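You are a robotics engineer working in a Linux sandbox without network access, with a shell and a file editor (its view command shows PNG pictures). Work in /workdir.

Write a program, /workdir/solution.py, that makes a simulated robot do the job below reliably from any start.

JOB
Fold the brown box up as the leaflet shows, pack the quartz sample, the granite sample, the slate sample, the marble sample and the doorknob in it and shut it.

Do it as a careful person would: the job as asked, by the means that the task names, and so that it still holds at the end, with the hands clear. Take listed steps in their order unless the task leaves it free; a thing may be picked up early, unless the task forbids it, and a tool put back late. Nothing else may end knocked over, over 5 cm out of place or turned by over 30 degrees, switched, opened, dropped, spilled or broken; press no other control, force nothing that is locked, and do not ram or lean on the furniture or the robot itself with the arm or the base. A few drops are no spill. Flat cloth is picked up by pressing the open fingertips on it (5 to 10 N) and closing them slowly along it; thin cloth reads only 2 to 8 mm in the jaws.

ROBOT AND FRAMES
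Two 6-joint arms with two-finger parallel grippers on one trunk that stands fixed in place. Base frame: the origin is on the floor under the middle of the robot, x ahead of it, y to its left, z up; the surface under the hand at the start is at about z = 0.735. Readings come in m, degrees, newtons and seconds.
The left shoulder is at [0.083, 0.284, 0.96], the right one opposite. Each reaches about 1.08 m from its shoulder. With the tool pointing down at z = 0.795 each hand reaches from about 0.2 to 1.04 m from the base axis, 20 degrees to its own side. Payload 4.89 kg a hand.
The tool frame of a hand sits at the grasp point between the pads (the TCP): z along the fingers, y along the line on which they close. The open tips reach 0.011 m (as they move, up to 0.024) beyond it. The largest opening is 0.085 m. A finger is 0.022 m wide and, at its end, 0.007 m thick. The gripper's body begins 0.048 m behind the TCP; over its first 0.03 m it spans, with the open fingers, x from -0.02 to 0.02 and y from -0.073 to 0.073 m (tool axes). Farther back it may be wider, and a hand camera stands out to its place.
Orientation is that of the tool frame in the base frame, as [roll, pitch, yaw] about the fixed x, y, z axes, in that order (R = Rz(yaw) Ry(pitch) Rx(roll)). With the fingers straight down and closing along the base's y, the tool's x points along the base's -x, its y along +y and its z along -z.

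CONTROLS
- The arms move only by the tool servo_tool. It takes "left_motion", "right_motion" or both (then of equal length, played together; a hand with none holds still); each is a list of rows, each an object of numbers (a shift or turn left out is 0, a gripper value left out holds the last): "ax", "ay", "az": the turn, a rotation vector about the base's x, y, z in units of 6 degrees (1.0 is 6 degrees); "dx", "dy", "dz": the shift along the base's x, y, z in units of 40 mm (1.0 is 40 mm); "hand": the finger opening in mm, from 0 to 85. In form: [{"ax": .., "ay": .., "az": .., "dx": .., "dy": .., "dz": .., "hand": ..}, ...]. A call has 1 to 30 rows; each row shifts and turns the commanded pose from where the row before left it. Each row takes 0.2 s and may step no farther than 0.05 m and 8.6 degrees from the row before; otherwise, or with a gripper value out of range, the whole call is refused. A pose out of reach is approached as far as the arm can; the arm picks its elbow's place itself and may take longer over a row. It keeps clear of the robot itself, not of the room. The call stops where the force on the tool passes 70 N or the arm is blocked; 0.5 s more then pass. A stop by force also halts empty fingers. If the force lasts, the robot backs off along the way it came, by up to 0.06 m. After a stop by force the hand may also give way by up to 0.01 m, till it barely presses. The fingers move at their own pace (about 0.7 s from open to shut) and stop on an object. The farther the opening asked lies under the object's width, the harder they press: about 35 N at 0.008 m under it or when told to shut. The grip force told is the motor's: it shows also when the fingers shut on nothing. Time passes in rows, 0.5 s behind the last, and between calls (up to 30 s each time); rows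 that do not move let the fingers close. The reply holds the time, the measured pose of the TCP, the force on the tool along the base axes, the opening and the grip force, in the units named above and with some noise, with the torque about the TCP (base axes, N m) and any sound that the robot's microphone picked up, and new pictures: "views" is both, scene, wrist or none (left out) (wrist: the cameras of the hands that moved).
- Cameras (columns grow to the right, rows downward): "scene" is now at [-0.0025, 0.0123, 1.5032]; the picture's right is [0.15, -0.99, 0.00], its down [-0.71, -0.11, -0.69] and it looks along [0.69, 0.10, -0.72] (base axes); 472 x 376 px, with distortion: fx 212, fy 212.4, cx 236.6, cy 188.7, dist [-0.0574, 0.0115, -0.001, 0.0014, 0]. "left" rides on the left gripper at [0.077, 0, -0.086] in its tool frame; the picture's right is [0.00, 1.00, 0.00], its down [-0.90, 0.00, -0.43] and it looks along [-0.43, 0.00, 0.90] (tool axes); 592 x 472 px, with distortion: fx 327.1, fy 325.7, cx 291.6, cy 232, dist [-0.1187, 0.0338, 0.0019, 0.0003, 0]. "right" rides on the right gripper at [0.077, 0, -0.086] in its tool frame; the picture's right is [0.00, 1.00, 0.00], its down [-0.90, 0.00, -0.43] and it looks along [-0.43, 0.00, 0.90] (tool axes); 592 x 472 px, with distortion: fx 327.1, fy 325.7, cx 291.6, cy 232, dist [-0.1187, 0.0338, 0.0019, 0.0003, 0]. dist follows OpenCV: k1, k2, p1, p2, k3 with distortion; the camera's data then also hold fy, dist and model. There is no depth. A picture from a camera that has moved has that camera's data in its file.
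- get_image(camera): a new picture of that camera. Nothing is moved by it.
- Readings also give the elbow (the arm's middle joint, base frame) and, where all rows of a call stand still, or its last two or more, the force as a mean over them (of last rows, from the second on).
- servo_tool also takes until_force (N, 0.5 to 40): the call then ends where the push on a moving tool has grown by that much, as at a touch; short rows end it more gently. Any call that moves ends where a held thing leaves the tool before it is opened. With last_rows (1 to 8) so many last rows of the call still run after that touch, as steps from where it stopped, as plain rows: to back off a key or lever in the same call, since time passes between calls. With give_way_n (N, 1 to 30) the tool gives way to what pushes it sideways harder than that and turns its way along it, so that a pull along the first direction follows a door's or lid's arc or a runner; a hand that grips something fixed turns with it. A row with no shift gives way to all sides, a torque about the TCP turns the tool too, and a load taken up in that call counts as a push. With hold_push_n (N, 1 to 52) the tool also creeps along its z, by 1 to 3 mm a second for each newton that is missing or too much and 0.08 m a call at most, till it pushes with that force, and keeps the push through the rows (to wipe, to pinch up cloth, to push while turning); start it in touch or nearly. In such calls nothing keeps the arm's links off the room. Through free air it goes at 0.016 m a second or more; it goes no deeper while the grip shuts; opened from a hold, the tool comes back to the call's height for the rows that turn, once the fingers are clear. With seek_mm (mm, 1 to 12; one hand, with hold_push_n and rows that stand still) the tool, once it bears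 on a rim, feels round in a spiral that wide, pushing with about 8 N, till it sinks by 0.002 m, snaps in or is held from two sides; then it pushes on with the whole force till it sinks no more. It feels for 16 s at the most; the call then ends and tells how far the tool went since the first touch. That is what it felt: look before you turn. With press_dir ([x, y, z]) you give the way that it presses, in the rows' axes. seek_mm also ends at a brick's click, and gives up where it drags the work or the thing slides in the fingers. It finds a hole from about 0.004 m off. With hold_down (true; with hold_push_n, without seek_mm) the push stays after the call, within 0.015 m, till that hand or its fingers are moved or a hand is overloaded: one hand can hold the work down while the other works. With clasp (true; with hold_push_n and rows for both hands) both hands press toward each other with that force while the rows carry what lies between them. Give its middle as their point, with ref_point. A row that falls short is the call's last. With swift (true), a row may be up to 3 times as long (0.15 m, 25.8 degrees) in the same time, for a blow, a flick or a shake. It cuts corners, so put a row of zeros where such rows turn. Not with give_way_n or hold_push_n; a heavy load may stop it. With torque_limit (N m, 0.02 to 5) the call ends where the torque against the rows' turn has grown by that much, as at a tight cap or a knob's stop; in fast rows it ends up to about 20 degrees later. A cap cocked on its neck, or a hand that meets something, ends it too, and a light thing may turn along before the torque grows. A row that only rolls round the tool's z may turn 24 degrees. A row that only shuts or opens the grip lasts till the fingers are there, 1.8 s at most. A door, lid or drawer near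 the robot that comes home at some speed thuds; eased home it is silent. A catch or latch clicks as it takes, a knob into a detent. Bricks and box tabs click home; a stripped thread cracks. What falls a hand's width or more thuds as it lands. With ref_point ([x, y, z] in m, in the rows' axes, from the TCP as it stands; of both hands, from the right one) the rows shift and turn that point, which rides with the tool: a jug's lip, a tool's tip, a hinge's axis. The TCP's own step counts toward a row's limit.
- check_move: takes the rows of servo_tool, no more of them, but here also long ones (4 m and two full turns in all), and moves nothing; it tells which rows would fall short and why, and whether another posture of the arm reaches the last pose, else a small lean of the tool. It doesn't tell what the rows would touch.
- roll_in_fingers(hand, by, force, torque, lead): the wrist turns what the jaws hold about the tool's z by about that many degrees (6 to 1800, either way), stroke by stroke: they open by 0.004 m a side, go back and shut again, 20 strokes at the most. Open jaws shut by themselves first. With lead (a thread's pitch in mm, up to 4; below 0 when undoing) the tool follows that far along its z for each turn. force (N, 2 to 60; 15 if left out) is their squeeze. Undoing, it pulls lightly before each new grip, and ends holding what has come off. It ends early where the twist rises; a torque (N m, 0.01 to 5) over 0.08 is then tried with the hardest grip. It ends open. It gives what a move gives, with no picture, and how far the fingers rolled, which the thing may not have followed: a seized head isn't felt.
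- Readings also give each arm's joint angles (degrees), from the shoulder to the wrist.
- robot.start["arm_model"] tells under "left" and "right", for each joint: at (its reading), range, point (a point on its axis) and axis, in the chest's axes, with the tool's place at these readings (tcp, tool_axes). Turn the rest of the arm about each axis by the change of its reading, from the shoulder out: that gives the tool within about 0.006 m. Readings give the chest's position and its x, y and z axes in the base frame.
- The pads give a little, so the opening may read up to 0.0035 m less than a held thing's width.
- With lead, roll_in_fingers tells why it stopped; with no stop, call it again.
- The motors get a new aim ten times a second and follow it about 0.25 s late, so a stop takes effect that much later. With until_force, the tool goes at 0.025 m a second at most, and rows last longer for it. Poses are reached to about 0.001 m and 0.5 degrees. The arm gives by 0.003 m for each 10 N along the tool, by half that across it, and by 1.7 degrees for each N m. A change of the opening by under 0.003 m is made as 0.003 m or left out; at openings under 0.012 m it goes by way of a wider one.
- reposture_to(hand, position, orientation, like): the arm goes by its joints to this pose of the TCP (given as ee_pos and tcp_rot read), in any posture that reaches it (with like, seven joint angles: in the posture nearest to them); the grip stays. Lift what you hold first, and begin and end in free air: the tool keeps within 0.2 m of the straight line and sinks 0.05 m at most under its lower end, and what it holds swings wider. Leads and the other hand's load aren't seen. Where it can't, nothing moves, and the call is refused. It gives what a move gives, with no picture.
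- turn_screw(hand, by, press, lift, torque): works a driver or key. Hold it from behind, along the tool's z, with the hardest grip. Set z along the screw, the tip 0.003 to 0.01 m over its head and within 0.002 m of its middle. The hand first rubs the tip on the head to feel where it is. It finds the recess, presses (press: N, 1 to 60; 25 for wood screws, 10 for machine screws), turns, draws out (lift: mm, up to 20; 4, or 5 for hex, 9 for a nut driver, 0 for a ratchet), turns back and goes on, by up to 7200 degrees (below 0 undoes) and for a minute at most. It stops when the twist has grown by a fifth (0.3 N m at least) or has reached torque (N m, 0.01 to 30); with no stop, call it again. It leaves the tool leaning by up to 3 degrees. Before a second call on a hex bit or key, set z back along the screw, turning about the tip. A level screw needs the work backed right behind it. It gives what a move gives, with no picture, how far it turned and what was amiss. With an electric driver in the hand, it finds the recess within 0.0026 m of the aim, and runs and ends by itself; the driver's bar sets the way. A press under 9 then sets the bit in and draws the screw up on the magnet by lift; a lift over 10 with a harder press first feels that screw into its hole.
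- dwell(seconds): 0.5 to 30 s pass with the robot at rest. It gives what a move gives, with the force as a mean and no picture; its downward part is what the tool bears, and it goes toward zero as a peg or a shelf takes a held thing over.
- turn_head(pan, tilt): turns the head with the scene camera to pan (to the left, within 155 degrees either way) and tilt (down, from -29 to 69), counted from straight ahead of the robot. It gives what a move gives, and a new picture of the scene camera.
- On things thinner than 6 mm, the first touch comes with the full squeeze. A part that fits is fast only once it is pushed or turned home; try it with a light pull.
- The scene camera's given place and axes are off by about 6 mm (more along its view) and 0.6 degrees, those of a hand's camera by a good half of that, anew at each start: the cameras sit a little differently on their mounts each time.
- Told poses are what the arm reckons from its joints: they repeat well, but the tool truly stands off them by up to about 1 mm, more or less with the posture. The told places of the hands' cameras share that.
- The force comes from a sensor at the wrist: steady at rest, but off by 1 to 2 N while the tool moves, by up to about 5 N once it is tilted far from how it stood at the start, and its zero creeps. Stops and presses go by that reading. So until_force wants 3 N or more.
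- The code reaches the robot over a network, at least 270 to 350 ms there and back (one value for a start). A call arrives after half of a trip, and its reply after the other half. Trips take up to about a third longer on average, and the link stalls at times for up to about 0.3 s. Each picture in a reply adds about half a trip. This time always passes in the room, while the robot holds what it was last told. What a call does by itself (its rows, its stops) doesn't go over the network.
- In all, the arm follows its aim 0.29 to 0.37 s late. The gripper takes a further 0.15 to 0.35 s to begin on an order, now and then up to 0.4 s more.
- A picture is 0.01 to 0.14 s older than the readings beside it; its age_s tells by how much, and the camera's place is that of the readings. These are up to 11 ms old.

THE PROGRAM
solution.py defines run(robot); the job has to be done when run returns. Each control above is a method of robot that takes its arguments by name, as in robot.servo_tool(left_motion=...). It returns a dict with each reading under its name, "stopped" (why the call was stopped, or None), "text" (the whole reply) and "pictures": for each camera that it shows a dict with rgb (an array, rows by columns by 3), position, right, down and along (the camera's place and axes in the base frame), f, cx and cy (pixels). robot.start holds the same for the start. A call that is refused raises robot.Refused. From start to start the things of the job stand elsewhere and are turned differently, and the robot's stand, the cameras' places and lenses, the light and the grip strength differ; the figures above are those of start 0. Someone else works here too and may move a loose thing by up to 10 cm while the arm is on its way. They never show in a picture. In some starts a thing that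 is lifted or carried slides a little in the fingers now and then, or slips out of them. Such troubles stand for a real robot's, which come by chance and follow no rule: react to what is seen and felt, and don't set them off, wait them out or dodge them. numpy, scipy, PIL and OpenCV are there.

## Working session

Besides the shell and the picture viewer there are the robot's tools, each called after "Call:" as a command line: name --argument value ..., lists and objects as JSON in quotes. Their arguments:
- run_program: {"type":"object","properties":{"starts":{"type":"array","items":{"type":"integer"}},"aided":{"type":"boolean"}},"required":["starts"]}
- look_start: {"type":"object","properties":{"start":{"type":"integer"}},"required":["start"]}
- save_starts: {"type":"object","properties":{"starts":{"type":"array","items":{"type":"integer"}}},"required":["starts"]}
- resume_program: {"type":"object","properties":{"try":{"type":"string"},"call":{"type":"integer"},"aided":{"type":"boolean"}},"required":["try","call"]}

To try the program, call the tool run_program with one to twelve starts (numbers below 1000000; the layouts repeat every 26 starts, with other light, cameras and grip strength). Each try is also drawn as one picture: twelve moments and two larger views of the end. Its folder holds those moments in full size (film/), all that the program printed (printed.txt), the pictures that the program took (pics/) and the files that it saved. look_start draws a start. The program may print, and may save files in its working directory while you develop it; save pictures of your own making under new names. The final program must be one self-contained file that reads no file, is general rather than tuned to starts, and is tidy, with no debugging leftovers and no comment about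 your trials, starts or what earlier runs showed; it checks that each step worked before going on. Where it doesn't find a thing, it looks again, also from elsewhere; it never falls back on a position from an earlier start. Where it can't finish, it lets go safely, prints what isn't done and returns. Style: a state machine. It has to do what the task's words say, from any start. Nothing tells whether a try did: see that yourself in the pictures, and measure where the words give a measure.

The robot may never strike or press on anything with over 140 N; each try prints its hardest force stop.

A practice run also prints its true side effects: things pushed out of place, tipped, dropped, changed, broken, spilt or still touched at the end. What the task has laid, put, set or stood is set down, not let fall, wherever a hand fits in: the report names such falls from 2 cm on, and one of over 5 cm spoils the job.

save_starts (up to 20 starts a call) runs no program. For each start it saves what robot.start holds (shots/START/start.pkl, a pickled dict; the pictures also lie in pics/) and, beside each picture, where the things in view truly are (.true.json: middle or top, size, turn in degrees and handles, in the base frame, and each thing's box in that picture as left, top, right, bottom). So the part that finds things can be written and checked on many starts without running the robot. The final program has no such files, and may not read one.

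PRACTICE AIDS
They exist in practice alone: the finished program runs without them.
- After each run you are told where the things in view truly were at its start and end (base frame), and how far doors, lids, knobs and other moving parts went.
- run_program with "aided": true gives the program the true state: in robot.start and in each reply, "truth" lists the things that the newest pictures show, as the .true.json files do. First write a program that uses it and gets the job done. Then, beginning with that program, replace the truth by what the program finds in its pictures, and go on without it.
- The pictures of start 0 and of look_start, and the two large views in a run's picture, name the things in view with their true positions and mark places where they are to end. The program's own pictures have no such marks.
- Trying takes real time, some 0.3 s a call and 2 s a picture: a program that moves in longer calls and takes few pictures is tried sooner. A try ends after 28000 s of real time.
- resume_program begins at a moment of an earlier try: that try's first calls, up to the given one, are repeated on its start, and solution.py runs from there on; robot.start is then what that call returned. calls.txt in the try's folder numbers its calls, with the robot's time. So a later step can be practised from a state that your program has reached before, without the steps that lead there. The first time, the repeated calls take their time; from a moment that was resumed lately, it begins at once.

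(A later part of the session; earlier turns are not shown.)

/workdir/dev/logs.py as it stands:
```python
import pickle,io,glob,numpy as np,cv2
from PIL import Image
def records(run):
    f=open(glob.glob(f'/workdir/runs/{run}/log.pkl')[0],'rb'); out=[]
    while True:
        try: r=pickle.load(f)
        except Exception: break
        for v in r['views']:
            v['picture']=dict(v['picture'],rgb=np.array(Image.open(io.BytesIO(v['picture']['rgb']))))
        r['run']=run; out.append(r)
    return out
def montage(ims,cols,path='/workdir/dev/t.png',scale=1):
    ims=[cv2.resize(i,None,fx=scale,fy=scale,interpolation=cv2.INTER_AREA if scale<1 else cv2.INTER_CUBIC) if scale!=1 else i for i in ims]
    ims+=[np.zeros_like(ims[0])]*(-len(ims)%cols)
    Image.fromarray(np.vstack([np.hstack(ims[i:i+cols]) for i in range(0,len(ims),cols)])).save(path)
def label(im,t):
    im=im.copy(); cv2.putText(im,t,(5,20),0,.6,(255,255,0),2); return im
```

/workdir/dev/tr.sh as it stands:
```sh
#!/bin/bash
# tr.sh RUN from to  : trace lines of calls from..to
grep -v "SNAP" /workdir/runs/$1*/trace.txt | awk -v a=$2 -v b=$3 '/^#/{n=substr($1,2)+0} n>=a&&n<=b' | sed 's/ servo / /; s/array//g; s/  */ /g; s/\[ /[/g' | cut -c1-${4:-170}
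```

```bash
cd /workdir && dev/tr.sh 031_start5 0 30 260; echo; dev/tr.sh 031_start24 0 46 230; echo; dev/tr.sh 031_start22 5 14 400
```

```text
#1 picture left | 
 EYES find_blank True f0.28 [789.8 191.2 -8.2] err[-4.1 0.9 0.1] cpu 0.9
 EYES find_edge True 593.809547123623 cpu 0.0
#2 t5 survey R[-23.9 -295.8 250.5] f[0. -0.2 0.2] w85.1 | b[4.1 -0.3] -0.0
#3 picture right | 
 EYES things qua:[724.3 -141.6 -0.7] z8 f0.34 qua[4.3 -0.6]; mar:[809.9 -74.8 1.1] z8 f0.32 mar[3.9 -1.8]; sla:[809.9 -142.2 -1.1] z8 f0.28 sla[3.9 -1.2]; gra:[723.9 -75.4 -0.3] z8 f0.21 gra[3.9 -2.4]; doo:[886.1 -109.2 -9.4] z8 f0.34 doo[4.1 -2.2]; cpu 2.4
#4 t10 place_blank R[-85.9 -362.1 199.7] f[-0.1 -0. -0.1] w85.1 | b[4.1 -0.3] -0.0
#5 t12 place_blank L[0.1 60.7 239.8] f[-0.7 -0.4 -0.1] w0.0 | fbe=4 b[4.2 -0.3] -0.1
#6 picture left | fbe=4
 EYES find_blank True f0.34 [792.7 192. -8.2] err[-1.2 1.7 0.1] cpu 0.8
 EYES find_edge False 593.809547123623 cpu 0.0
 EYES cloth_on_blank [142. 167.] cpu 0.0
#7 t18 free_blank L[141.7 167. 100. ] f[3.1 -1.1 0. ] w0.0 R[-45.6 45.2 110.1] f[0.1 1. 1.3] w60.4 | fbe=4 b[1.3 -1.6] -0.1
#8 t23 free_blank L[141.9 166.7 8.9] f[3.2 -0.6 2.2] w0.0 | fbe=6 b[1.6 -1.6] -0.2 stopped in row 3 (left hand): the force on the tool changed by as much as was asked; the commanded pose now lies on the row's line, as far along as the tool got
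#9 t25 free_blank L[142.2 166.9 7.9] f[1. -1. 11.9] w0.0 | fbe=6 b[1.4 -1.2] -0.2
#10 t27 free_blank R[-44.2 43.2 12. ] f[1.6 -1. 7.2] w61.6 | fbe=6 b[-0.3 4.9] 0.0
#11 t31 free_blank R[-106.9 43.9 3.2] f[6.7 0. 18.6] w62.7 | fbe=6 b[-64.3 10.2] 0.3
#12 t33 free_blank R[-45. 44.3 73.5] f[0.3 0.6 0.9] w60.4 | fbe=6 b[0.3 9.9] 0.4
#13 t34 free_blank L[207. 167.1 118.6] f[3.6 -0.9 -0.7] w0.0 | fbe=6 b[0.3 9.9] 0.4
#14 t38 place_blank R[-23.6 -362.9 200.1] f[-0.3 -0.1 -0.3] w85.1 | fbe=6 b[0.3 10. ] 0.3
#15 t40 place_blank L[-0.1 60.3 238.4] f[0.4 -0. 0.1] w0.0 | fbe=6 b[0.3 9.8] 0.4
#16 picture left | fbe=6
 EYES find_blank True f0.29 [728.9 213.1 -7.7] err[-1.2 2.2 0. ] cpu 0.7
 EYES find_edge True 600.809547123623 cpu 0.0
 EYES cloth_on_blank [190. 167.] cpu 0.0
#17 t45 free_blank L[189.2 167.5 100.2] f[3.5 -1. 0.2] w0.0 R[-45.8 45.8 110.4] f[0.5 0.4 1.7] w60.4 | fbe=6 b[1.5 -1.9] -0.1
#18 t50 free_blank L[189.4 166.7 6.2] f[3.6 -1. 3.5] w0.0 | fbe=6 b[1.5 -2. ] -0.1
#19 t52 free_blank L[189.5 166.8 5.8] f[1.9 -1.4 11.1] w0.0 | fbe=6 b[1.5 -2. ] -0.1
#20 t54 free_blank R[-44.4 44.3 11.8] f[2. -1.6 7.2] w61.9 | fbe=6 b[-0.3 4.8] 0.2
#21 t58 free_blank R[-107.5 45.3 3.5] f[7.2 0.7 17.1] w62.3 | fbe=6 b[-64. 10.1] 0.3
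#22 t60 free_blank R[-46.1 45.9 73.5] f[-0.1 1.3 0.8] w60.4 | fbe=6 b[0.1 9.6] 0.4
#23 t62 free_blank L[254.4 166.8 118.4] f[3.7 -0.7 0. ] w0.0 | fbe=6 b[0.2 9.6] 0.3
#24 t65 place_blank R[46.8 -373.4 200.1] f[0.1 -0.1 0.7] w85.1 | fbe=6 b[0.4 9.7] 0.3
#25 t68 place_blank L[-0.1 60.4 240.1] f[0.2 -0.9 -0.6] w0.0 | fbe=6 b[0.2 9.6] 0.2
#26 picture left | fbe=6
 EYES find_blank True f0.26 [664.8 233.4 -7.3] err[-1.2 2. 0.2] cpu 0.8
 EYES find_edge True 598.0267179576849 cpu 0.0
 EYES cloth_on_blank [166. -130.] cpu 0.0
#27 t72 free_blank L[119.5 -79.1 139.8] f[2.4 -0.4 0.1] w0.0 R[-20. -72.2 131.9] f[0.1 0.5 1. ] w60.4 | fbe=6 b[1.4 -1.9] -0.2 left hand out of reach, approached as far as the arm can: row 8 (row 8: the arm would meet the other arm; short by 0.024 m and 3.0 de
#28 t73 free_blank L[119.5 -79.1 140. ] f[2.8 -0.4 0.1] w0.0 R[-19.6 -72.5 131.9] f[0.2 0.5 0.8] w60.0 | fbe=6 b[1.4 -1.9] -0.2 left hand out of reach, approached as far as the arm can: row 1 (row 1: the arm would meet the other arm; short by 0.019 m and 2.0 d
PRINT Trouble while trying to free_blank: stopped in row 1 (left hand): the arm was blocked (arm near the other arm); the commanded pose is now the measured one
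#29 t75 free_blank L[119.5 -79.1 139.9] f[2.6 -0.2 -0.2] w0.0 | fbe=6 b[1.4 -1.9] -0.2 stops so far: 1
#30 t76 free_blank R[-19.6 -72.5 131.9] f[0.1 0.5 0.9] w60.0 | fbe=6 b[1.4 -1.9] -0.2 stops so far: 1

#1 picture left | 
 EYES find_blank True f0.35 [702.4 200.3 -30.2] err[4.7 -4.5 0.4] cpu 0.9
 EYES find_edge True 550.9086383987358 cpu 0.0
#2 t5 survey R[127.4 -260.9 250.1] f[-0.4 -0.5 -0.1] w85.2 | b[-6.1 1.5] -0.5
#3 picture right | 
 EYES things qua:[650.3 -167.3 8.4] z8 f0.32 qua[3.3 3.7]; sla:[734.8 -155.5 6.1] z8 f0.27 sla[2.8 3.5]; mar:[725.2 -89.7 7.5] z8 f0.26 mar[3.2 1.3]; gra:[640.5 -101.5 8. ] z8 f0.23 gra[3.5 2.5]; doo:[804.5 -112.4 -0.1] z8 f0.36 d
#4 t10 place_blank R[107.8 -365.6 200.1] f[0. 0. -0.4] w85.2 | b[-6.1 1.5] -0.5
#5 t13 place_blank L[0. 60.6 239.6] f[-0.6 0. 0. ] w0.0 | b[-6.1 1.6] -0.4
#6 picture left | 
 EYES find_blank True f0.26 [699.8 203. -30.3] err[1.9 -1.7 0.3] cpu 0.8
 EYES find_edge True 550.9086383987358 cpu 0.0
 EYES cloth_on_blank [163. 197.] cpu 0.0
#7 t18 free_blank L[162.5 197.5 100.3] f[-0.6 0.3 -0.8] w0.0 R[-44.9 44.6 110.1] f[-0.8 -0. 0.5] w60.4 | b[-2.6 0.5] -0.3
#8 t23 free_blank L[162.6 198.1 18.1] f[-0.8 0.4 1.8] w0.0 | b[-2.6 0.4] -0.2 stopped in row 3 (left hand): the force on the tool changed by as much as was asked; the commanded pose now lies on the row's line, as far along as the 
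#9 t25 free_blank L[162.9 198.3 15.3] f[-2.6 -0. 10.7] w0.0 | b[-2.6 0.4] -0.2
#10 t27 free_blank R[-44. 43.6 11.7] f[0.8 -1.5 6.4] w62.1 | b[-5.3 7.2] -0.5
#11 t31 free_blank R[-106. 44.2 4.7] f[7. -0.4 18.5] w62.7 | b[-59.2 5.2] -9.8
#12 t33 free_blank R[-44.1 43.8 73.9] f[-1.1 -0.1 0.3] w60.4 | b[6.4 5.5] -10.3
#13 t35 free_blank L[227.5 196.9 117.1] f[-0.8 0.9 -1.4] w0.0 | b[6.4 5.5] -10.3
#14 t38 place_blank R[176.2 -365.5 199.7] f[-0.1 0.3 -0.1] w85.2 | b[6.3 5.5] -10.3
#15 t41 place_blank L[0.3 60.6 240.6] f[-0.2 0.5 -0.5] w0.0 | b[6.3 5.6] -10.3
#16 picture left | 
 EYES find_blank True f0.26 [654.7 235.6 -40.4] err[2.7 -1.9 0.2] cpu 0.8
 EYES find_edge True 550.9086383987358 cpu 0.0
 EYES cloth_on_blank [157. 212.] cpu 0.0
#17 t47 free_blank L[156.8 212.4 100.6] f[-0.8 0.6 -0.1] w0.0 R[-44.1 44.9 109.7] f[-0.8 -0.3 0.5] w60.4 | b[-3.3 -0.4] -0.2
#18 t52 free_blank L[156.8 212.9 11.9] f[-1.2 0.7 1.9] w0.0 | b[-3.3 -0.5] -0.2 stopped in row 3 (left hand): the force on the tool changed by as much as was asked; the commanded pose now lies on the row's line, as far along as th
#19 t54 free_blank L[157. 213. 10.3] f[-2.3 -1.4 12.8] w0.0 | b[-3.3 -0.5] -0.2
#20 t56 free_blank R[-44.4 43.5 11.4] f[0.8 -2.8 6.3] w62.1 | b[-6.5 7.2] -0.4
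#21 t60 free_blank R[-106.2 45.4 4.7] f[6.2 -0.1 18.8] w62.4 | b[-62.5 6.4] -8.9
#22 t63 free_blank R[-45.6 44.9 73.4] f[-0.9 0.1 0.1] w60.4 | b[4. 7.2] -9.4
#23 t65 free_blank L[221.8 212.9 119.3] f[-1. 0.7 -0.3] w0.0 | b[3.9 7.2] -9.4
#24 t68 place_blank R[294. -336. 200.4] f[-0.7 0.2 -0.4] w85.2 | b[4. 7.1] -9.3
#25 t71 place_blank L[0.6 59.6 238.6] f[0.5 0.2 -0.4] w0.0 | b[3.9 7.1] -9.4
#26 picture left | 
 EYES find_blank True f0.25 [615.9 278.5 -49.4] err[3.1 -2.1 0.4] cpu 1.0
 EYES find_edge True 551.9086383987358 cpu 0.0
 EYES cloth_on_blank [166. 227.] cpu 0.0
#27 t77 free_blank L[165.5 227.4 100.3] f[-1.8 0.9 0.3] w0.0 R[-44.7 45.9 111.1] f[-1.2 -1.1 -0.3] w60.4 | b[-3.6 -1. ] -0.4
#28 t82 free_blank L[166. 227.8 10. ] f[-1.5 1. 2. ] w0.0 | b[-3.6 -0.8] -0.3 stopped in row 3 (left hand): the force on the tool changed by as much as was asked; the commanded pose now lies on the row's line, as far along as the 
#29 t83 free_blank L[166.2 227.9 8.8] f[-1.8 -0.8 9.6] w0.0 | b[-3.6 -0.8] -0.3 left hand out of reach, approached as far as the arm can: row 3 (row 3: the arm would meet the robot's body; short by 0.0 m and 0.0 degrees)
#30 t85 free_blank R[-44.6 44.7 12. ] f[0.3 -2.7 6.8] w62.1 | b[-6.9 6.9] -0.3
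#31 t90 free_blank R[-107.8 45.1 2.3] f[4.6 -4. 15. ] w62.4 | B=-6 b[-56.4 5.1] -10.7
#32 t92 free_blank R[-44.3 45.7 64.3] f[-1.3 -0.7 -0.5] w59.2 | b[11.9 8.4] -11.7 stopped in row 2 (right hand): LEFT
#33 t93 free_blank R[-42.8 45.5 74.9] f[-1.4 -0.7 0. ] w59.2 | b[11.9 8.4] -11.7
#34 t95 free_blank L[230.3 227.3 118.2] f[-1.5 0.7 -0.3] w0.0 | b[12. 8.4] -11.7
#35 t98 place_blank R[402.1 -294.9 199.1] f[0.1 0.1 -0.4] w85.2 | b[12.1 8.2] -11.6
#36 t101 place_blank L[0.1 59.7 239.9] f[0.4 0. -0.1] w0.0 | b[12. 8.4] -11.6
#37 picture left | 
 EYES find_blank False f-0.05 [615.9 278.5 -49.4] err[28.2 -45.7 11.6] cpu 1.0
#38 picture left | 
 EYES find_blank False f-0.07 [615.9 278.5 -49.4] err[28.2 -45.7 11.6] cpu 1.0
#39 t108 survey L[164.2 25.1 330. ] f[0.1 -0.1 -0.3] w84.8 | b[11.9 8.4] -11.7
#40 picture left | 
 EYES find_blank False f-0.06 [615.9 278.5 -49.4] err[28.2 -45.7 11.7] cpu 0.8
#41 t112 survey L[187.5 -100.6 329.7] f[-0.1 0.1 -0.5] w84.8 | b[11.9 8.4] -11.7
#42 picture left | 
 EYES find_blank False f-0.23 [615.9 278.5 -49.4] err[28.1 -45.8 11.7] cpu 0.9
#43 t117 survey L[168.4 153.9 329.5] f[-0.6 -0.5 -0.2] w84.8 | b[12.1 8.3] -11.6
#44 picture left | 
 EYES find_blank False f0.13 [615.9 278.5 -49.4] err[28.2 -45.6 11.6] cpu 0.7
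#45 t120 survey L[168.6 153.7 330. ] f[-0.4 -0. -0.3] w84.8 | b[12.1 8.3] -11.6
#46 t122 survey R[402.1 -294.9 199.5] f[0.2 -0.1 -0.8] w85.2 | b[12.1 8.3] -11.6
PRINT Could not survey: no flat box is to be seen on a table.
PRINT Not done: survey; free_blank; place_blank; calibrate; fold_far_side; fold_near_side; fold_front_ears; square_sides; raise_front; roll_front; lock_front; shift_box; fold_back_ears; raise_back; hold_lid; fold_wings; fold_flap;
PRINT END t122 n46 {'survey': 2, 'place_blank': 4, 'free_blank': 3}

#5 t12 place_blank L[0.2 59.8 240.1] f[-0.3 0.4 0.4] w0.0 | b[2.5 2.2] 0.2
#6 picture left | 
 EYES find_blank True f0.32 [810.7 239.7 -11.5] err[-4.4 0.8 -0. ] cpu 0.8
 EYES find_edge False 595.1036079374625 cpu 0.0
 EYES cloth_on_blank [157. 149.] cpu 0.0
#7 t18 free_blank L[156.2 149. 100.3] f[-1. 0.6 -0.7] w0.0 R[-45.5 45.6 109.5] f[2.9 0.9 -0.5] w60.4 | b[4.5 0.2] 0.2
#8 t21 free_blank L[156.5 148.7 29.6] f[-1. 0.4 0.3] w0.0 | b[4.4 0.1] 0.1 left hand out of reach, approached as far as the arm can: row 3 (row 3: the arm would meet the other arm; short by 0.024 m and 0.0 degrees)
#9 t23 free_blank L[156.5 148.7 29.6] f[-1. 0.4 0.5] w0.0 | b[4.5 0.2] 0.2 left hand out of reach, approached as far as the arm can: row 1 (row 1: the arm would meet the other arm; short by 0.025 m and 0.0 degrees)
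#10 t24 free_blank L[156.5 148.7 29.6] f[-1.1 0.3 0.2] w0.0 | b[4.5 0.2] 0.2 left hand out of reach, approached as far as the arm can: row 1 (row 1: the arm would meet the other arm; short by 0.025 m and 0.0 degrees)
#11 t25 free_blank L[156.5 148.7 29.6] f[-0.8 0.4 0.1] w0.0 | b[4.5 0.2] 0.2 left hand out of reach, approached as far as the arm can: row 1 (row 1: the arm would meet the other arm; short by 0.025 m and 0.0 degrees)
PRINT Trouble while trying to free_blank: out of reach
#12 t27 free_blank L[156.4 148.5 109.1] f[-0.5 0.3 -0.5] w0.0 | b[4.4 0.2] 0.2
#13 t28 free_blank R[-45. 45.3 110.3] f[3.4 1.1 0.1] w60.4 | b[4.4 0.2] 0.2
#14 t31 place_blank R[-82. -380.9 200.6] f[0.3 -0. -0.1] w85.1 | b[4.4 0.3] 0.1
```

```bash
cd /workdir && python3 - <<'E'
import sys; sys.path.insert(0,'dev')
from logs import *
ims=[]
for run in ('031_start5','031_start24','031_start10'):
    k=0
    for r in records(run):
        if r['kind'] in ('find_blank',) and r['state']=='place_blank' and k<4:
            k+=1; ims.append(label(r['views'][0]['picture']['rgb'],f"{run[4:]} {r['n']} {r['state']}"))
montage(ims[:12],4,scale=.8)
E
```

```text
(no output)
```

```bash
cd /workdir; ls; wc -l dev/src/*.py
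```

```text
dev
pics
runs
shots
solution.py
start0
  140 dev/src/a_base.py
  187 dev/src/b_hands.py
  482 dev/src/c_vision.py
  222 dev/src/d_moves.py
  558 dev/src/e_job.py
 1589 total
```

View /workdir/dev/t.png

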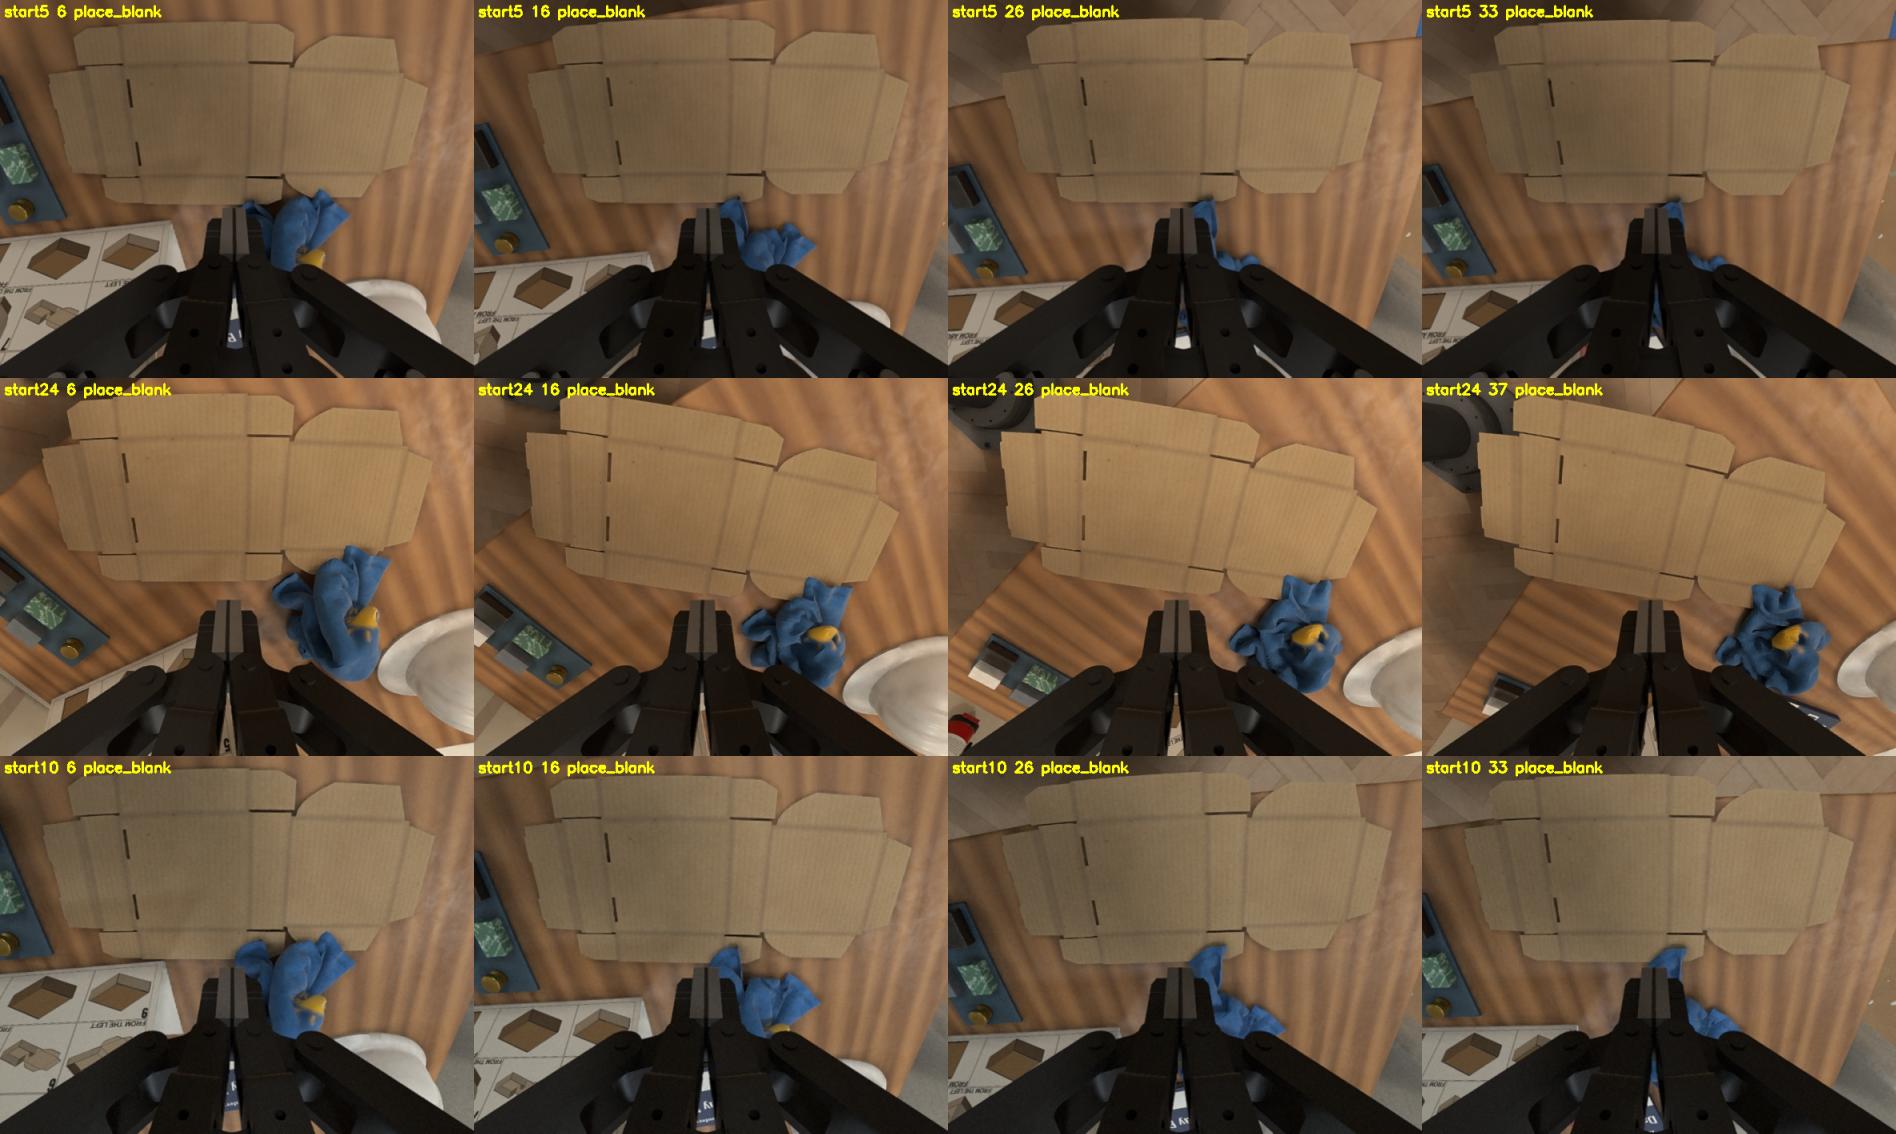

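```bash
cd /workdir; cat dev/src/a_base.py dev/src/b_hands.py
```

```text
"""Fold the flat brown box, pack the four samples and the doorknob in it and shut it.

Lengths are in millimetres and angles in degrees. Most poses are given in the box frame: its origin is on the
table under the middle of the box's base, u points away from the robot, v toward the lid and z up.

Card springs back, so every crease is bent well past its right angle while the other hand holds the work down.
After each step a hand camera measures where the box is and how its panels stand.
"""
from collections import Counter, namedtuple
from contextlib import contextmanager
import re

import cv2
import numpy as np
from scipy import ndimage, optimize
from scipy.spatial import KDTree
from scipy.spatial.transform import Rotation

X, Y, Z = np.eye(3)
HANDS = ('left', 'right')
TABLE_Z = 735.0


class Setback(Exception):
    """A step could not be carried out."""


def sin(angle):
    return np.sin(np.radians(angle))


def cos(angle):
    return np.cos(np.radians(angle))


def vec(*parts):
    return np.array(parts, float)


def turned(axis, angle):
    return Rotation.from_rotvec(np.asarray(axis) * np.radians(angle)).as_matrix()


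def wrapped(angle, period=360):
    return (angle + period / 2) % period - period / 2


# ------------------------------------------------------------------ the box

CARD = 3.0
WALL_TOP = 51.0
Panel = namedtuple('Panel', 'parent hinge out outline')


def both_halves(half):
    return half + [(-u, v) for u, v in reversed(half)]


def cut_pattern():
    """Each panel's parent, a point of its crease, the way it extends from there and its outline, all laid flat."""
    panels = {
        'base': Panel(None, (0, 0), (0, 1), both_halves([(76.5, -81.6), (76.5, 81.6)])),
        'front wall': Panel('base', (0, -81.6), (0, -1), both_halves([(76.5, -81.6), (76.5, -129.8)])),
        'wall top': Panel('front wall', (0, -129.8), (0, -1), both_halves([(73.5, -129.8), (73.5, -136.6)])),
        'inner wall': Panel('wall top', (0, -136.6), (0, -1), both_halves(
            [(73.5, -136.6), (70.5, -183), (58, -183), (58, -185.7), (25, -185.7), (25, -183)])),
        'back wall': Panel('base', (0, 81.6), (0, 1), both_halves([(76.5, 81.6), (76.5, 129.7)])),
        'lid': Panel('back wall', (0, 129.7), (0, 1), both_halves([(72, 129.7), (72, 282.8)])),
        'flap': Panel('lid', (0, 282.8), (0, 1), both_halves([(66.5, 282.8), (55.5, 321.5)])),
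    }
    for name, s in (('near', -1), ('far', 1)):
        side = f'{name} side'
        for panel, parent, (u, v), (du, dv), outline in (
                (side, 'base', (76.5, 0), (1, 0), [(76.5, -78.3), (124.5, -78.3), (124.5, 78.3), (76.5, 78.3)]),
                (f'{name} front ear', side, (76.5, -78.3), (0, -1),
                 [(79.5, -78.3), (79.5, -138.5), (112, -138.5), (122.5, -119), (122.5, -78.3)]),
                (f'{name} back ear', side, (76.5, 78.3), (0, 1),
                 [(79.5, 78.3), (79.5, 132.5), (112, 132.5), (122.5, 113), (122.5, 78.3)]),
                (f'{name} wing', 'lid', (72, 235), (1, 0),
                 [(72, 135), (88, 142), (102, 157), (111.5, 178), (111.5, 259), (72, 275)])):
            panels[panel] = Panel(parent, (s * u, v), (s * du, dv), [(s * a, b) for a, b in outline])
    return panels


PANELS = cut_pattern()


def reach_of(name):
    """How far a panel extends from its crease."""
    panel = PANELS[name]
    return max(np.subtract(corner, panel.hinge) @ panel.out for corner in panel.outline)


class Crease(namedtuple('Crease', 'point out up')):
    """A point of a crease, and the panel's direction and inner normal before it is bent."""

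    def direction(self, angle):
        return self.out * cos(angle) + self.up * sin(angle)

    def normal(self, angle):
        return self.up * cos(angle) - self.out * sin(angle)

    def back(self, angle, radius):
        """The point on the panel's outer face at this distance from the crease."""
        return self.point + radius * self.direction(angle) - CARD / 2 * self.normal(angle)

    def moved(self, shift):
        return self._replace(point=self.point + shift)


def placing(name, angles):
    """The turn and shift that take a panel from the flat pattern to where it stands, in the box frame."""
    panel = PANELS[name]
    if panel.parent is None:
        return np.eye(3), np.zeros(3)
    turn, shift = placing(panel.parent, angles)
    bend = turned(np.cross(vec(*panel.out, 0), Z), angles.get(name, 0))
    hinge = vec(*panel.hinge, CARD / 2)
    return turn @ bend, shift + turn @ (hinge - bend @ hinge)


def crease_of(name, angles=None):
    panel = PANELS[name]
    turn, shift = placing(panel.parent, angles or {})
    return Crease(turn @ vec(*panel.hinge, CARD / 2) + shift, turn @ vec(*panel.out, 0), turn @ Z)


class Frame(namedtuple('Frame', 'x y yaw')):
    """A frame that lies on the table."""

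    @property
    def axes(self):
        return turned(Z, self.yaw)

    def to_base(self, points):
        return np.asarray(points) @ self.axes.T + vec(self.x, self.y, TABLE_Z)

    def from_base(self, points):
        return (np.asarray(points) - vec(self.x, self.y, TABLE_Z)) @ self.axes


# ------------------------------------------------------------------ the hands

Pose = namedtuple('Pose', 'tip axes opening', defaults=[0])
DOWN = turned(Y, 180)
STILL = {'dx': 0.0}
FINGER_HALF_WIDTH = 11.0
FINGER_HALF_THICKNESS = 7.0
GIVE = 0.45                 # how far the arm yields to a push, per newton
SHUT_FINGERS = np.array([(x, side * np.interp(depth, [0, 25, 60], [6.5, 7.5, 28]), -depth)
                         for x in (-FINGER_HALF_WIDTH, FINGER_HALF_WIDTH) for side in (-1, 1) for depth in range(50)])


def leaning(right=0, back=0, yaw=0):
    """Fingers down, the wrist leaning to the right (-v) and back toward the robot (-u); yaw turns all of it."""
    return turned(Z, yaw) @ turned(Y, -back) @ turned(X, right) @ DOWN


def finger_reach(opening):
    """How far the fingertips reach beyond the TCP: they swing on an arc."""
    return np.sqrt(57.5 ** 2 - (min(opening, 85) / 2 - 5.5) ** 2) - 33


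def finger_at(point, axes, opening, side):
    """The pose that puts the tip of one finger (on side +-1 of the tool's y) at this point."""
    return Pose(point - side * opening / 2 * axes[:, 1], axes, opening)


def shifted(pose, u=0, v=0, z=0):
    return pose._replace(tip=pose.tip + vec(u, v, z))


def at_height(pose, z):
    return pose._replace(tip=vec(*pose.tip[:2], z))


class Hands:
    """Moves the fingertips along paths that are given in a frame on the table."""

    def __init__(self, robot):
        self.robot, self.reply, self.frame = robot, robot.start, Frame(0, 0, 0)
        self.aim, self.told_opening, self.heard = {}, {}, []
        for hand in HANDS:
            self.aim[hand] = self.tcp(hand)
            self.told_opening[hand] = min(round(self.opening(hand)), 85)

    def call(self, control, **arguments):
        self.reply = getattr(self.robot, control)(**arguments)
        for line in self.reply['text'].splitlines():
            if line.startswith('heard'):
                self.heard += re.findall(r'click|thud', line)
        return self.reply

    def tcp(self, hand):
        axes = Rotation.from_euler('xyz', self.reply[hand + '_tcp_rot'], degrees=True).as_matrix()
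        return 1000 * np.array(self.reply[hand + '_ee_pos']), axes

    def opening(self, hand):
        return 1000 * self.reply[hand + '_opening']

    def grips(self, hand):
        return self.reply[hand + '_gripper_force'] > 10 and self.opening(hand) > 4

    def force(self, hand):
        return np.array(self.reply[hand + '_ft_force']) @ self.frame.axes

    def pose(self, hand):
        """Where the hand is, with the opening that it was last told."""
        position, axes = self.tcp(hand)
        opening = self.told_opening[hand]
        tip = self.frame.from_base(position + finger_reach(opening) * axes[:, 2])
        return Pose(tip, self.frame.axes.T @ axes, opening)

    def target(self, pose):
        axes = self.frame.axes @ pose.axes
        return self.frame.to_base(pose.tip) - finger_reach(pose.opening) * axes[:, 2], axes

    def rows(self, paths, step, turn):
        """Rows that take the hands through their paths in step, and the row at which each waypoint is reached."""
        legs = {}
        for hand, path in paths.items():
            stops = [self.aim[hand]] + [self.target(pose) for pose in path]
            legs[hand] = [(b[0] - a[0], Rotation.from_matrix(b[1] @ a[1].T).as_rotvec(degrees=True))
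                          for a, b in zip(stops, stops[1:])]
        counts = np.max([[max(1, np.linalg.norm(shift) / step, np.linalg.norm(spin) / turn) for shift, spin in leg]
                         for leg in legs.values()], axis=0)
        counts = np.ceil(counts).astype(int)
        rows = {hand: [] for hand in paths}
        for hand, path in paths.items():
            opening = self.told_opening[hand]
            for pose, (shift, spin), count in zip(path, legs[hand], counts):
                row = dict(zip(('dx', 'dy', 'dz', 'ax', 'ay', 'az'), (np.r_[shift / 40, spin / 6] / count).tolist()))
                first = row if pose.opening == opening else dict(row, hand=float(pose.opening))
                rows[hand] += [first] + [row] * (count - 1)
                opening = pose.opening
        return rows, np.cumsum(counts)

    def play(self, rows, options):
        """Returns None if all rows ran as asked, else the number of the row in which they stopped, and why."""
        total = len(next(iter(rows.values())))
        for first in range(0, total, 30):
            motions = {hand + '_motion': part[first:first + 30] for hand, part in rows.items()}
            reply = self.call('servo_tool', **motions, **options)
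            if reply['stopped']:
                row = re.search(r'row (\d+)', reply['stopped'])
                return first + (int(row.group(1)) if row else 1), reply['stopped']
            if 'out of reach' in reply['text']:
                return first + 30, 'out of reach'
        return None

    def move(self, step=45, turn=8, rest=0, carrying=False, touch=None, **paths):
        """Runs through the hands' waypoints; returns False if a touch or the loss of the load ended it early."""
        for _ in range(4):
            rows, ends = self.rows(paths, step, turn)
            stop = self.play({hand: part + [STILL] * rest for hand, part in rows.items()},
                             {'until_force': touch} if touch else {})
            if stop is None:
                for hand, path in paths.items():
                    self.aim[hand], self.told_opening[hand] = self.target(path[-1]), path[-1].opening
                return True
            row, reason = stop
            leg = min(np.searchsorted(ends, row), len(ends) - 1)
            for hand, path in paths.items():
                self.aim[hand], self.told_opening[hand] = self.tcp(hand), path[leg].opening
            if 'held thing' in reason:
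                if carrying:
                    return False
            elif reason != 'out of reach':
                if touch and 'limit' not in reason:
                    return False
                break
            paths = {hand: path[leg:] for hand, path in paths.items()}
        raise Setback(reason)

    def go(self, hand, *path, **how):
        return self.move(**{hand: path}, **how)

    def settle(self, hand, *path, **how):
        """A move that ends at rest in free air, where the aim can be set right after a press."""
        self.go(hand, *path, rest=1, **how)
        if np.linalg.norm(self.aim[hand][0] - self.tcp(hand)[0]) > 1.5:
            self.aim[hand] = self.tcp(hand)

    def rise(self, hand, height):
        pose = self.pose(hand)
        self.settle(hand, at_height(pose, max(pose.tip[2], height)))

    def grip(self, hand, opening):
        self.call('servo_tool', **{hand + '_motion': [{'hand': float(opening)}]})
        self.told_opening[hand] = opening
        return self.opening(hand)

    def wait(self, seconds):
        if seconds:
            self.call('dwell', seconds=seconds)

    def hold_down(self, hand, newtons=35):
        """Presses down from just above the card and keeps pressing until this hand moves again."""
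        self.call('servo_tool', **{hand + '_motion': [STILL] * 6},
                  hold_push_n=newtons, hold_down=True, press_dir=[0, 0, -1])
        self.bear(hand)
        if self.force(hand)[2] < 0.7 * newtons:
            raise Setback(f'the {hand} hand does not bear on the card')

    def drag(self, goal, newtons=10, **presses):
        """Presses the fingertips on the card below them and slides it along until the frame lies at the goal."""
        start, change = np.array(self.frame), np.subtract(goal, self.frame)
        count = int(np.clip(max(np.hypot(*change[:2]) / 7, abs(change[2]) / 1.5), 3, 22))
        stops = [Frame(*(start + share * change)) for share in np.linspace(0, 1, count + 1)[1:]]
        paths = {hand: [pose._replace(tip=self.frame.from_base(stop.to_base(pose.tip)),
                                      axes=self.frame.axes.T @ stop.axes @ pose.axes) for stop in stops]
                 for hand, pose in presses.items()}
        rows, _ = self.rows(paths, 45, 8)
        self.call('servo_tool', **{hand + '_motion': [STILL] * 6 + rows[hand] + [STILL] * 2 for hand in rows},
                  hold_push_n=newtons, press_dir=[0, 0, -1])
        self.frame = goal
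        for hand in presses:
            self.bear(hand)

    def bear(self, hand):
        """Takes note that a press has left the arm's aim below the place where its hand is."""
        position, axes = self.tcp(hand)
        self.aim[hand] = position - GIVE * self.force(hand)[2] * Z, axes

    def picture(self, hand):
        return self.robot.get_image(camera=hand)['pictures'][hand]
```

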